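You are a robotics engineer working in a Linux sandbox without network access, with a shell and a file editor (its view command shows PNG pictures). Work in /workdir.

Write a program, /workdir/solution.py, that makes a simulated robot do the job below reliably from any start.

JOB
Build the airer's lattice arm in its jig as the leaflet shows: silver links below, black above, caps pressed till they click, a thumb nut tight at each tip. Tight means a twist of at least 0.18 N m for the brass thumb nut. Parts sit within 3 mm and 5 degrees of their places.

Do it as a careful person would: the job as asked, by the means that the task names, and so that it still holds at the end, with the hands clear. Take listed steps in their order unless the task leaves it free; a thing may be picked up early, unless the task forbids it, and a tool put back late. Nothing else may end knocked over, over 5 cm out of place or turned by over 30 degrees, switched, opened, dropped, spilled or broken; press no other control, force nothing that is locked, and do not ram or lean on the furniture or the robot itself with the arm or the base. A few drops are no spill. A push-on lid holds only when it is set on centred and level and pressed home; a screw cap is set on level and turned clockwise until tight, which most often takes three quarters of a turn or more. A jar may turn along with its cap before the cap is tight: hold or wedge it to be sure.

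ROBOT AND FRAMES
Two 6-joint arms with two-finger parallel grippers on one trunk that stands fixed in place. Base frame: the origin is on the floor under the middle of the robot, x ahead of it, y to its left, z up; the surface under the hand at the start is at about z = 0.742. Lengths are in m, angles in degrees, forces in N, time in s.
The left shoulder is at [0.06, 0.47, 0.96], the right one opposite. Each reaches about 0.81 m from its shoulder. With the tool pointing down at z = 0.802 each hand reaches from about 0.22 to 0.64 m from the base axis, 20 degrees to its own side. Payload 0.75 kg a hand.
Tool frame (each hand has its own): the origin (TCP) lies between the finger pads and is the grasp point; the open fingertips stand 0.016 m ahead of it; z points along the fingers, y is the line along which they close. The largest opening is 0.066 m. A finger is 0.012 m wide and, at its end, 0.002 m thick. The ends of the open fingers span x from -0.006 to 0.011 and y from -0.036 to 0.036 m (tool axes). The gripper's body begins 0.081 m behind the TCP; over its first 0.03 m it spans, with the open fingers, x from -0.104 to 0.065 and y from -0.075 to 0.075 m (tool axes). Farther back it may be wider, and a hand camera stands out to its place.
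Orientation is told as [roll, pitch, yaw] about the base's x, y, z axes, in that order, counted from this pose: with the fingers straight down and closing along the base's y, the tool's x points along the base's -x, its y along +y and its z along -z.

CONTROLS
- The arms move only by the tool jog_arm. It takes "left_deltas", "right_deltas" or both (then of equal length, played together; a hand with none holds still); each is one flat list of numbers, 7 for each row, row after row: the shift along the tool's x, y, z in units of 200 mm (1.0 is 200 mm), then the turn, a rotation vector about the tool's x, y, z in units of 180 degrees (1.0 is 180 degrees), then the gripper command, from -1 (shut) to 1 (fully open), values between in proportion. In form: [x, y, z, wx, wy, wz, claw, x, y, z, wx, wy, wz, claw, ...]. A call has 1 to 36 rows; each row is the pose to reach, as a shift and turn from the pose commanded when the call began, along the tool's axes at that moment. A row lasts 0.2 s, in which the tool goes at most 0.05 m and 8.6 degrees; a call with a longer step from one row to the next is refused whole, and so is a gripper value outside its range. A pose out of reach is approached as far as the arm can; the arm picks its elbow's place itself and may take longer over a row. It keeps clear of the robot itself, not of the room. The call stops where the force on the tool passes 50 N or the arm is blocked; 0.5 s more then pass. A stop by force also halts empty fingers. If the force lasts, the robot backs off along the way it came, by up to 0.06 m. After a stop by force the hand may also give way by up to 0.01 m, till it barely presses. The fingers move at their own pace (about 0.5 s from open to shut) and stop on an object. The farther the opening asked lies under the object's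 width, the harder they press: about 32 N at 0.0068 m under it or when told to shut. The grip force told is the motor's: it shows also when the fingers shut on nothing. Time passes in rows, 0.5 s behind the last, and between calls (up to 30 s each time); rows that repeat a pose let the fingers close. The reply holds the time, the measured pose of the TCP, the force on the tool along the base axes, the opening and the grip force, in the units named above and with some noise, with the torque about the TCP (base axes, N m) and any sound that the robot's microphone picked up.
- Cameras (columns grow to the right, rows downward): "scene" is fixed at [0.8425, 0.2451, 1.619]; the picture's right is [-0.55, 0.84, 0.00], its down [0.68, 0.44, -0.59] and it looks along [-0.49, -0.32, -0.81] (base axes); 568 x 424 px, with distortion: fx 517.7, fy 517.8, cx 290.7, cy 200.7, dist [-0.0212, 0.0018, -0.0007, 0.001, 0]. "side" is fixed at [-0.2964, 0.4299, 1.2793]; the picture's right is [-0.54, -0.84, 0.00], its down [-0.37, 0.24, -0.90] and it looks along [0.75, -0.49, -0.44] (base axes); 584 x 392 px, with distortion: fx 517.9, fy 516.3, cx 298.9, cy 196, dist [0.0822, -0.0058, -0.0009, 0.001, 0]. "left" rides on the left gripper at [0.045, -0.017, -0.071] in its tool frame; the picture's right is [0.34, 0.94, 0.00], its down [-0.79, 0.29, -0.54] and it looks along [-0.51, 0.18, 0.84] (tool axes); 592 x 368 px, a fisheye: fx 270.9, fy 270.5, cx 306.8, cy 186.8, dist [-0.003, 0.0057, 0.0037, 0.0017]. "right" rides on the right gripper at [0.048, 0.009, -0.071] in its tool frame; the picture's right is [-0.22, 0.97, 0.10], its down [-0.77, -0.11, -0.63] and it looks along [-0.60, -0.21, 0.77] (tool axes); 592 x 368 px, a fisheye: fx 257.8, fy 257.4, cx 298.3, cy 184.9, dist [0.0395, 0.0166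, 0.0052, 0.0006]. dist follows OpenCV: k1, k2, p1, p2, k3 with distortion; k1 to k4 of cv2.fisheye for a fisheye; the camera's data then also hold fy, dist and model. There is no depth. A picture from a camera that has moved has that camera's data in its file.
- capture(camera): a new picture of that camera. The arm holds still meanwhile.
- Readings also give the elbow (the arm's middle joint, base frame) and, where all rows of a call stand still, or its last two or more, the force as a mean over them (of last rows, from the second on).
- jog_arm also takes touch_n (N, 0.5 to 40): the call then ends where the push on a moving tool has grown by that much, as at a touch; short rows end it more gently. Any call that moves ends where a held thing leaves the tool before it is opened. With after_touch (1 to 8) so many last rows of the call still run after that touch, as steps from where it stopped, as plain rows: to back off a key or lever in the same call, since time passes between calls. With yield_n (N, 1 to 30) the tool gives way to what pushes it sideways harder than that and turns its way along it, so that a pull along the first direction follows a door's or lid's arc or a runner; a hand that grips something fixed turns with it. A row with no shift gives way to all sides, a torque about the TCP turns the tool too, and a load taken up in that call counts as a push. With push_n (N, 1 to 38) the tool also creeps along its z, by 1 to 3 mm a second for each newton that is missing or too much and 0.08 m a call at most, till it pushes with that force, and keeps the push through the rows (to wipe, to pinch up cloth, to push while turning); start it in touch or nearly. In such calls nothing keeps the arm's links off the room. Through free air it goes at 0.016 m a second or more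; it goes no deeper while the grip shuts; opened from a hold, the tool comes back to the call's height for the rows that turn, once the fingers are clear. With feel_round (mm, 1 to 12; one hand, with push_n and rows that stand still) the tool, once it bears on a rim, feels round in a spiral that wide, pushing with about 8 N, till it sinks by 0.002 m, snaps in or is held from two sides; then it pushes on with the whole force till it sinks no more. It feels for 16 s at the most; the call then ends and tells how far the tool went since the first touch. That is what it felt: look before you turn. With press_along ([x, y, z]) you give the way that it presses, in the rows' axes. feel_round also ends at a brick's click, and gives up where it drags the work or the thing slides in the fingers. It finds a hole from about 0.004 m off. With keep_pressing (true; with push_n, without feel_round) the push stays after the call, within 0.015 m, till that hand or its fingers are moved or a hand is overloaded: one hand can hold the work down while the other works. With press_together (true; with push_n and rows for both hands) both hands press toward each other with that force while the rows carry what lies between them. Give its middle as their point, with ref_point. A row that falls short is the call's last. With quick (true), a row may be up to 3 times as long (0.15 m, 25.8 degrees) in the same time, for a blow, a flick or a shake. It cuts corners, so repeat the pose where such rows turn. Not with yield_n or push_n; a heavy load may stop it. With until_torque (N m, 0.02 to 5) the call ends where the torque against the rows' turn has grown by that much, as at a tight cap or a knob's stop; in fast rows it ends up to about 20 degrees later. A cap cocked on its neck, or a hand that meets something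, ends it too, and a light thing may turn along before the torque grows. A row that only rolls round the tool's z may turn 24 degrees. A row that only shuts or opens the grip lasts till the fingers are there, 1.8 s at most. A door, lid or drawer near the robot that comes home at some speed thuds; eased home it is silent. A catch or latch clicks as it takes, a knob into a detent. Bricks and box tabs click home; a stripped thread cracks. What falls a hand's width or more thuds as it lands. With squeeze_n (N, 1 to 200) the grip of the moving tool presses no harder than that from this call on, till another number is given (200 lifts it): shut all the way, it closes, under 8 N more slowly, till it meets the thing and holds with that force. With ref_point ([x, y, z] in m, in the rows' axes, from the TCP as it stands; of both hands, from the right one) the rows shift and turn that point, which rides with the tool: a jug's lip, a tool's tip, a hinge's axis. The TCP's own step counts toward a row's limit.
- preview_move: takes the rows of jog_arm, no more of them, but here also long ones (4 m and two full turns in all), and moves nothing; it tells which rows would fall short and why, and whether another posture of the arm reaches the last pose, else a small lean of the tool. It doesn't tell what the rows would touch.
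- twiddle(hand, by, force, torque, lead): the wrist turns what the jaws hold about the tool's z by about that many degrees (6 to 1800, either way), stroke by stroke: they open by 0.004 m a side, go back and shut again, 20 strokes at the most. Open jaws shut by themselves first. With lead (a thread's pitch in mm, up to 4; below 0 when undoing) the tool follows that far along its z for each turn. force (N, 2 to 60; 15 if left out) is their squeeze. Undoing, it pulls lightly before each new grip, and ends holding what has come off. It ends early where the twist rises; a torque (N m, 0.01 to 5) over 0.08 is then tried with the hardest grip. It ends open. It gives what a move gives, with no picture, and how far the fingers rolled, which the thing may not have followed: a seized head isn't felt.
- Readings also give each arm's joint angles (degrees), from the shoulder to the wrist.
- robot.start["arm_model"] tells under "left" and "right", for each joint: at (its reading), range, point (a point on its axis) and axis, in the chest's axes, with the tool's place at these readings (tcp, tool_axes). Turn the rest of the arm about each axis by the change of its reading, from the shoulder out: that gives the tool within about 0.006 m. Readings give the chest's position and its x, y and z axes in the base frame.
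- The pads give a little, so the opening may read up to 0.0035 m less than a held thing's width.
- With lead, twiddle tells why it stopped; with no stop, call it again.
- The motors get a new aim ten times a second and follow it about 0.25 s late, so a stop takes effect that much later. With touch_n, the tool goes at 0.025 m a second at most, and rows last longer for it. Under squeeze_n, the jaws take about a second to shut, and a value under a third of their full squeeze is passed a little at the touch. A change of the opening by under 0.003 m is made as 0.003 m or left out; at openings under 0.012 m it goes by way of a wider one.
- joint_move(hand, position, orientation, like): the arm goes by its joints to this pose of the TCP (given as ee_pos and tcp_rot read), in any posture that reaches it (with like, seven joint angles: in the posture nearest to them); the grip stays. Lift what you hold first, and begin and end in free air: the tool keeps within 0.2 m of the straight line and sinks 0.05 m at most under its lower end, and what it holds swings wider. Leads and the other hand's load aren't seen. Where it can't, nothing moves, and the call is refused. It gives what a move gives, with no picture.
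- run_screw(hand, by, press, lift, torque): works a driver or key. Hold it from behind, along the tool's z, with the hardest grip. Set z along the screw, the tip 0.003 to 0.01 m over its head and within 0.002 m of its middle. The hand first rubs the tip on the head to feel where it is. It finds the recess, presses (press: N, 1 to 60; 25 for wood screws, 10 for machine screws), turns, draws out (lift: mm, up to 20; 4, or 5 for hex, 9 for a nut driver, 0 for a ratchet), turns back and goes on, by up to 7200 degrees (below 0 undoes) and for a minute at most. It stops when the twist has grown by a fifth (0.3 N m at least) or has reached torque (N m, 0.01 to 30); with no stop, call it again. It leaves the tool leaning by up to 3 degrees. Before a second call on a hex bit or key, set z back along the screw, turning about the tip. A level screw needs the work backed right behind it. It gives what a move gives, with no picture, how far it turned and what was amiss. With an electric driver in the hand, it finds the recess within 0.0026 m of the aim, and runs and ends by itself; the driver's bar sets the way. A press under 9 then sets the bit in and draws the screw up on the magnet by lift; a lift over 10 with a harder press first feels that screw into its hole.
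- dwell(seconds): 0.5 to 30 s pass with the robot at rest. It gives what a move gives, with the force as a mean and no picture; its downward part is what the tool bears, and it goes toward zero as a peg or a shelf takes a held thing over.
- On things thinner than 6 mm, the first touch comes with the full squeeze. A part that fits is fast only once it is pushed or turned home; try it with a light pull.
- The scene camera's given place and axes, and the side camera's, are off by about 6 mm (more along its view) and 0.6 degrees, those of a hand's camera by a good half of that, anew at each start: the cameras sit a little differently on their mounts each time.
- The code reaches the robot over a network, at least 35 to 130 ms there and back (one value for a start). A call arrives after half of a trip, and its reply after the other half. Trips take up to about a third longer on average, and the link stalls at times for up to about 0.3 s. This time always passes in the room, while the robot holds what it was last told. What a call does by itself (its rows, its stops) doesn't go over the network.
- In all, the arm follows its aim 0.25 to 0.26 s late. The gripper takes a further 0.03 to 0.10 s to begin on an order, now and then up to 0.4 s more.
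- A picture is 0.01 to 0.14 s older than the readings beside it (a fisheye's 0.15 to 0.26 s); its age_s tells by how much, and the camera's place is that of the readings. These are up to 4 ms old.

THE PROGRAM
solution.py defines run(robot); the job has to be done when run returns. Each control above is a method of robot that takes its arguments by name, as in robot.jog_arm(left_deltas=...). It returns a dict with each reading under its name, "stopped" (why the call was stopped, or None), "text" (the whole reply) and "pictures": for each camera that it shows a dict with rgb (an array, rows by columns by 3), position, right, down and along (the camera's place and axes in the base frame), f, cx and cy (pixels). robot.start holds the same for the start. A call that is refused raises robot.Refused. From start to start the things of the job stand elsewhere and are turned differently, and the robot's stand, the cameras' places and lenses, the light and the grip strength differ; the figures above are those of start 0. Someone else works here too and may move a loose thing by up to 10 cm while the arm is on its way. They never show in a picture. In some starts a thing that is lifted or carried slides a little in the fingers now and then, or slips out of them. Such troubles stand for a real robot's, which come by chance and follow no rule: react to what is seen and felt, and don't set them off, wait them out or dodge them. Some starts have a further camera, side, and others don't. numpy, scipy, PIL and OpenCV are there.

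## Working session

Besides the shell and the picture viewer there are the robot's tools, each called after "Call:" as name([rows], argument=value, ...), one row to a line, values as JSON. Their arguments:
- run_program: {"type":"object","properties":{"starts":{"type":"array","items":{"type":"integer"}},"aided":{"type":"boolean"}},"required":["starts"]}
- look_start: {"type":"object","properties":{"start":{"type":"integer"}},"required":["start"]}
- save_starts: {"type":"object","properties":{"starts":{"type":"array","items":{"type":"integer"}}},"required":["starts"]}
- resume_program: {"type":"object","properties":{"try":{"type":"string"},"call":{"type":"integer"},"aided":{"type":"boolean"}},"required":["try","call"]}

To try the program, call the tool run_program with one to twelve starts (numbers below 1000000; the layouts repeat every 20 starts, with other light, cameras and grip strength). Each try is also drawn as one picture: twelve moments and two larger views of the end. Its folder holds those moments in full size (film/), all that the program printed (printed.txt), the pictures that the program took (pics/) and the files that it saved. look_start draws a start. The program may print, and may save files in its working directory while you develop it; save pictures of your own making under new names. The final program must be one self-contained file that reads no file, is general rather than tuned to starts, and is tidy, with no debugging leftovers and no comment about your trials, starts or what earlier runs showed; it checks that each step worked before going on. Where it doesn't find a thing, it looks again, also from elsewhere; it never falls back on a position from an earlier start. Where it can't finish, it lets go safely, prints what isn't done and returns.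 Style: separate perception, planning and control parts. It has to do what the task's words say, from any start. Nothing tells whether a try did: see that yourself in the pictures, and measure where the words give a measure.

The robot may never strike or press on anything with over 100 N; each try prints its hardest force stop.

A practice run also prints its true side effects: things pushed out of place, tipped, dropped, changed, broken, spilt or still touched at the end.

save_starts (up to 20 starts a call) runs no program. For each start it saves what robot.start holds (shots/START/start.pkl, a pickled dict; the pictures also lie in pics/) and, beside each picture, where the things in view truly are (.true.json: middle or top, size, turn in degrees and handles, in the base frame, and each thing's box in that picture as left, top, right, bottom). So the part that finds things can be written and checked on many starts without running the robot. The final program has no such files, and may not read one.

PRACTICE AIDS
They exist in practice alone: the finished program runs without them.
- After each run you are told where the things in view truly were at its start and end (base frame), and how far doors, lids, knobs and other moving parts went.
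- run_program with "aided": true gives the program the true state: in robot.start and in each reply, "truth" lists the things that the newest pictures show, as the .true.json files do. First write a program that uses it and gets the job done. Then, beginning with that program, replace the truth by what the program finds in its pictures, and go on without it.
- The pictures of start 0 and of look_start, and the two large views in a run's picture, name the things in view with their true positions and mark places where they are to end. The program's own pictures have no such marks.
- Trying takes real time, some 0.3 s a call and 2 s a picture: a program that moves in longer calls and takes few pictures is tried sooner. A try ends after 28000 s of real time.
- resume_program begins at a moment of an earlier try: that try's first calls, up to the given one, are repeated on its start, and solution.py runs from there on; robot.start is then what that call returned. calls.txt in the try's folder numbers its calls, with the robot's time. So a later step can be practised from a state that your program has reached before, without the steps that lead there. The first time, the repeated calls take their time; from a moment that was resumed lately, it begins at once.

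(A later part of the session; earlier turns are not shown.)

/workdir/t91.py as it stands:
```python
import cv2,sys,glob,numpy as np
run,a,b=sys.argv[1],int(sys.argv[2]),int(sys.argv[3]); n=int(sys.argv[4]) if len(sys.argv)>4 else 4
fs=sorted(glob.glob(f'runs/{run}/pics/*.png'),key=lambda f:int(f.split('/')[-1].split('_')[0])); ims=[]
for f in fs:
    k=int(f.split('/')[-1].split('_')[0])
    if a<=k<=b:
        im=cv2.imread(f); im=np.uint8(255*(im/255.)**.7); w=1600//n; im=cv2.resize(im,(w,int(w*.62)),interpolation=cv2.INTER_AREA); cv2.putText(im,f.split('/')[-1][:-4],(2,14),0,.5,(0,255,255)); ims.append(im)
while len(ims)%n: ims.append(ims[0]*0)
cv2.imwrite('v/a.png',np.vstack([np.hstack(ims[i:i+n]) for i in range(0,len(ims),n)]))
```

View /workdir/runs/045_start58/film.png

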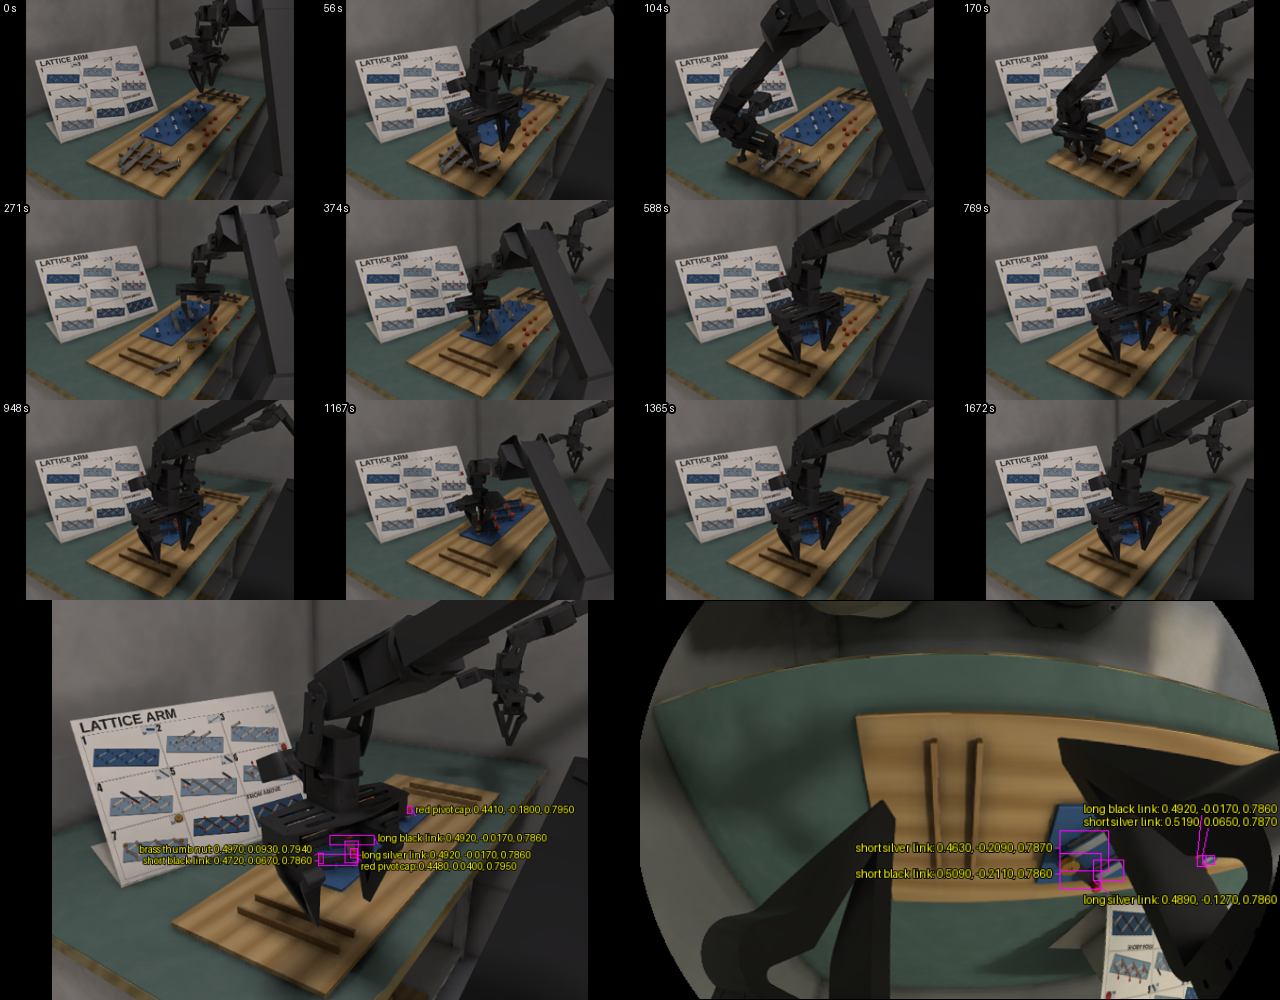

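View /workdir/v/last.png

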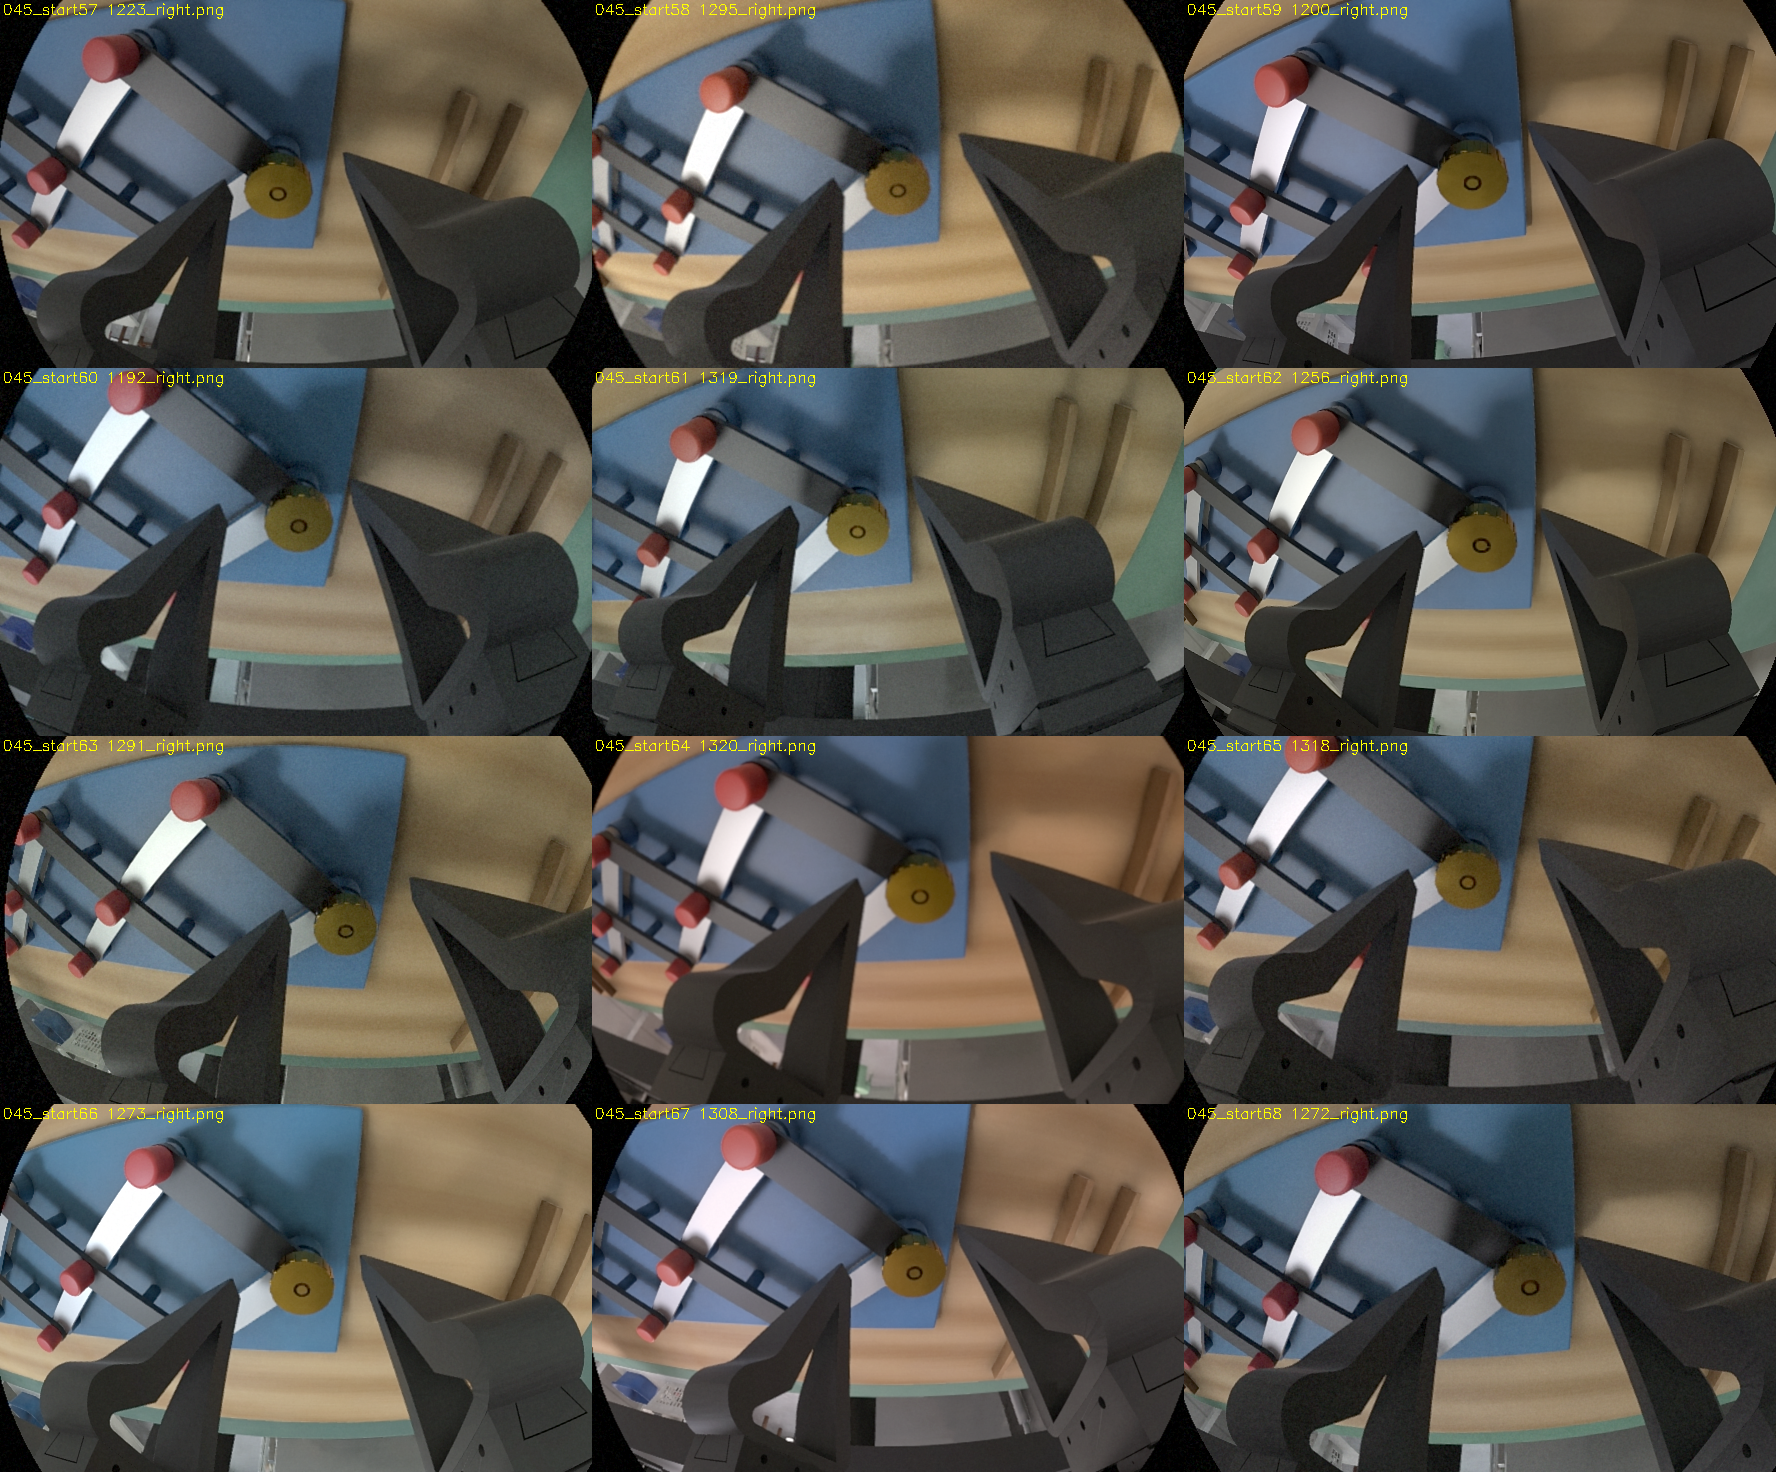

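```bash
cd /workdir && python t91.py 045_start67 440 620 6 && cp v/a.png v/s67.png && python t91.py 045_start63 80 200 6 && cp v/a.png v/s63.png; for s in 57 58 59 60 61 62 63 64 65 66 67 68; do echo $s pics $(ls runs/045_start$s/pics/*.png | wc -l) : $(grep joint_move runs/045_start$s/calls.txt | awk '{print $1}' | tr '\n' ' '); done
```

```text
57 pics 133 : 1 3 7 21 35 70 74 159 163 203 243 247 294 298 336 377 420 666 806 1003
58 pics 135 : 1 3 7 21 39 72 76 125 129 162 206 241 285 289 388 392 441 516 810 1024
59 pics 137 : 1 3 7 21 46 81 85 154 158 193 228 263 300 304 394 398 440 536 818 976
60 pics 138 : 1 3 7 21 51 95 99 138 142 177 218 261 300 304 392 396 447 577 819 979
61 pics 138 : 1 3 7 21 35 74 78 143 195 234 271 275 316 320 347 393 433 717 894 1090
62 pics 154 : 1 3 7 21 35 87 91 131 135 174 216 261 297 301 375 421 462 577 826 1007
63 pics 142 : 1 3 7 21 35 70 74 98 142 146 182 235 271 307 311 348 352 390 442 486 618 892 1081
64 pics 138 : 1 3 7 21 41 117 121 167 171 204 243 286 322 326 441 445 505 667 871 1067
65 pics 148 : 1 3 7 21 35 125 129 205 254 346 385 389 429 433 470 511 552 810 936 1095
66 pics 143 : 1 3 7 21 39 172 176 221 225 262 302 344 390 394 439 443 489 493 542 668 893 1060
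67 pics 153 : 1 3 7 21 35 41 50 98 102 193 197 245 293 297 341 345 382 419 479 483 487 494 502 506 510 773 879 1107
68 pics 140 : 1 3 7 21 35 82 86 128 132 169 220 256 305 309 400 442 488 625 854 1066
```

View /workdir/v/s67.png

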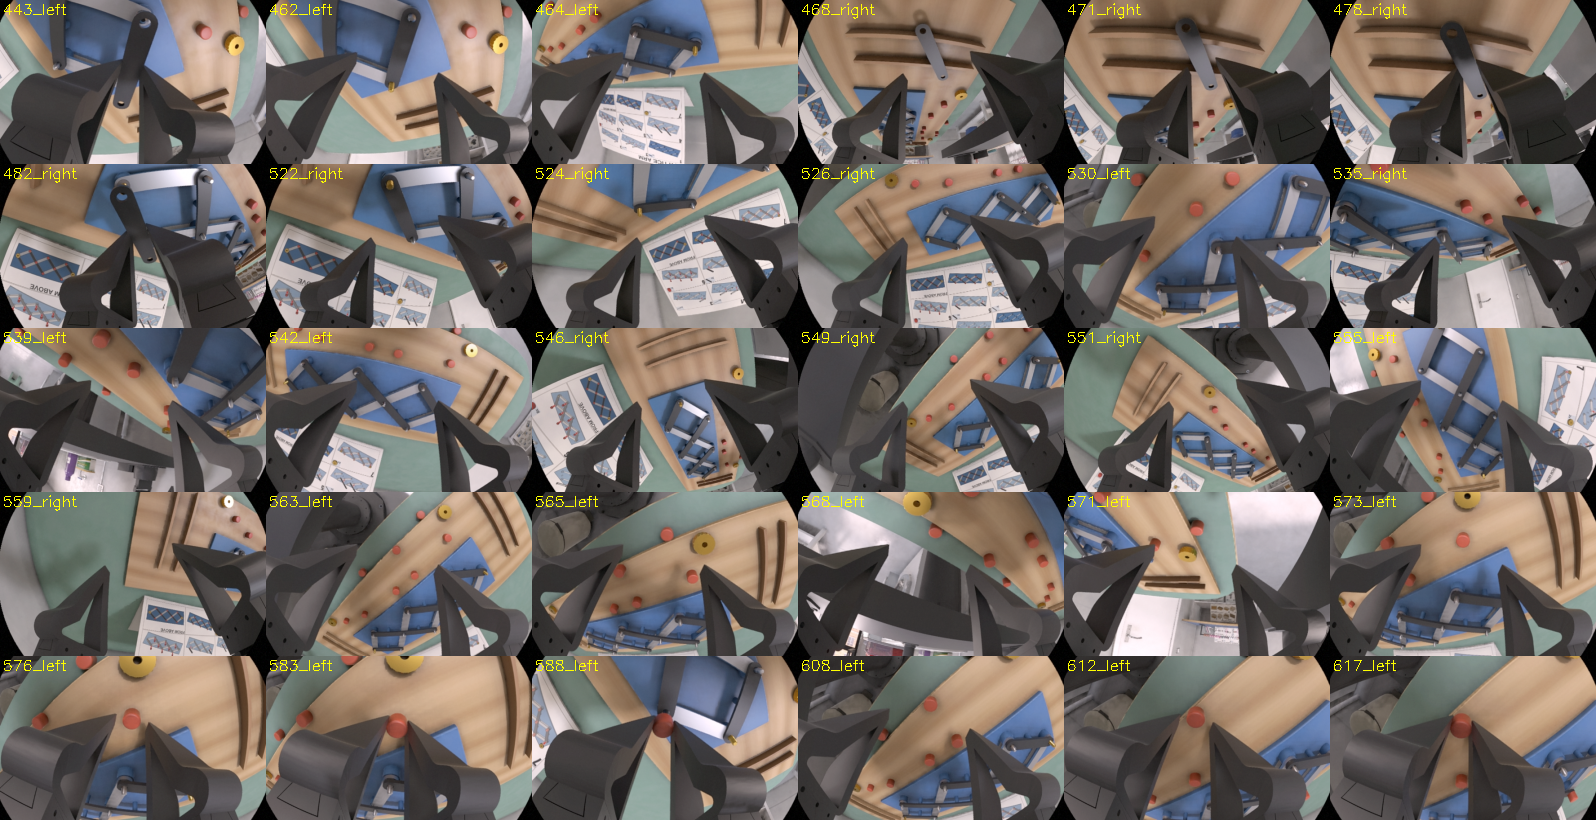

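View /workdir/v/s63.png

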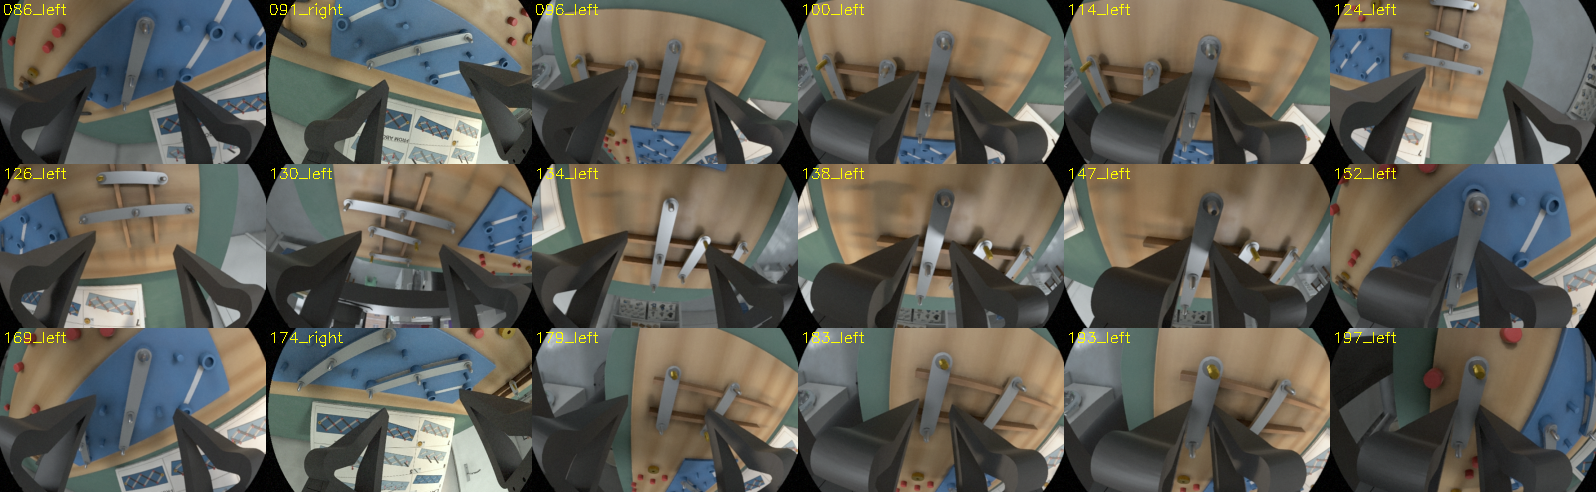

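```bash
cd /workdir && cat > t97.py <<'E'
import sys,glob
for r in sys.argv[1:]:
    pics=sorted(glob.glob(r+'/pics/*.png'),key=lambda p:int(p.split('/')[-1].split('_')[0]))
    pics=[p.split('/')[-1][:-4] for p in pics]
    calls=[l.split() for l in open(r+'/calls.txt') if l[0].isdigit()]
    n=sum(c[3]=='capture' for c in calls); pics=pics[len(pics)-n:]
    k=0; out=[]; pend=[]
    last=None
    for c in calls:
        if c[3]=='joint_move': pend.append(c[0])
        if c[3]=='capture':
            side=pics[k].split('_')[1]
            if last and side in('left','right') and len(pend)>(side!=last.split('_')[1]): out.append((pend,last,pics[k]))
            last=pics[k]; k+=1; pend=[]
    print(r,n,out,pend)
E
python t97.py runs/045_*; ls runs/045_start57/pics | head -12
```

```text
runs/045_start57 129 [] []
runs/045_start58 131 [] []
runs/045_start59 133 [] []
runs/045_start60 134 [] []
runs/045_start61 134 [] []
runs/045_start62 150 [] []
runs/045_start63 138 [(['98'], '114_left', '124_left')] []
runs/045_start64 134 [] []
runs/045_start65 144 [] []
runs/045_start66 139 [] []
runs/045_start67 149 [] []
runs/045_start68 136 [] []
000_left.json
000_left.png
000_right.json
000_right.png
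000_scene.json
000_scene.png
000_side.json
000_side.png
006_scene.json
006_scene.png
007_side.json
007_side.png
```

```bash
cd /workdir && python t91.py 045_start62 30 900 11 && cp v/a.png v/s62.png && python t91.py 045_start65 30 1000 11 && cp v/a.png v/s65.png && python t91.py 045_start66 30 960 11 && cp v/a.png v/s66.png
```

```text
(no output)
```

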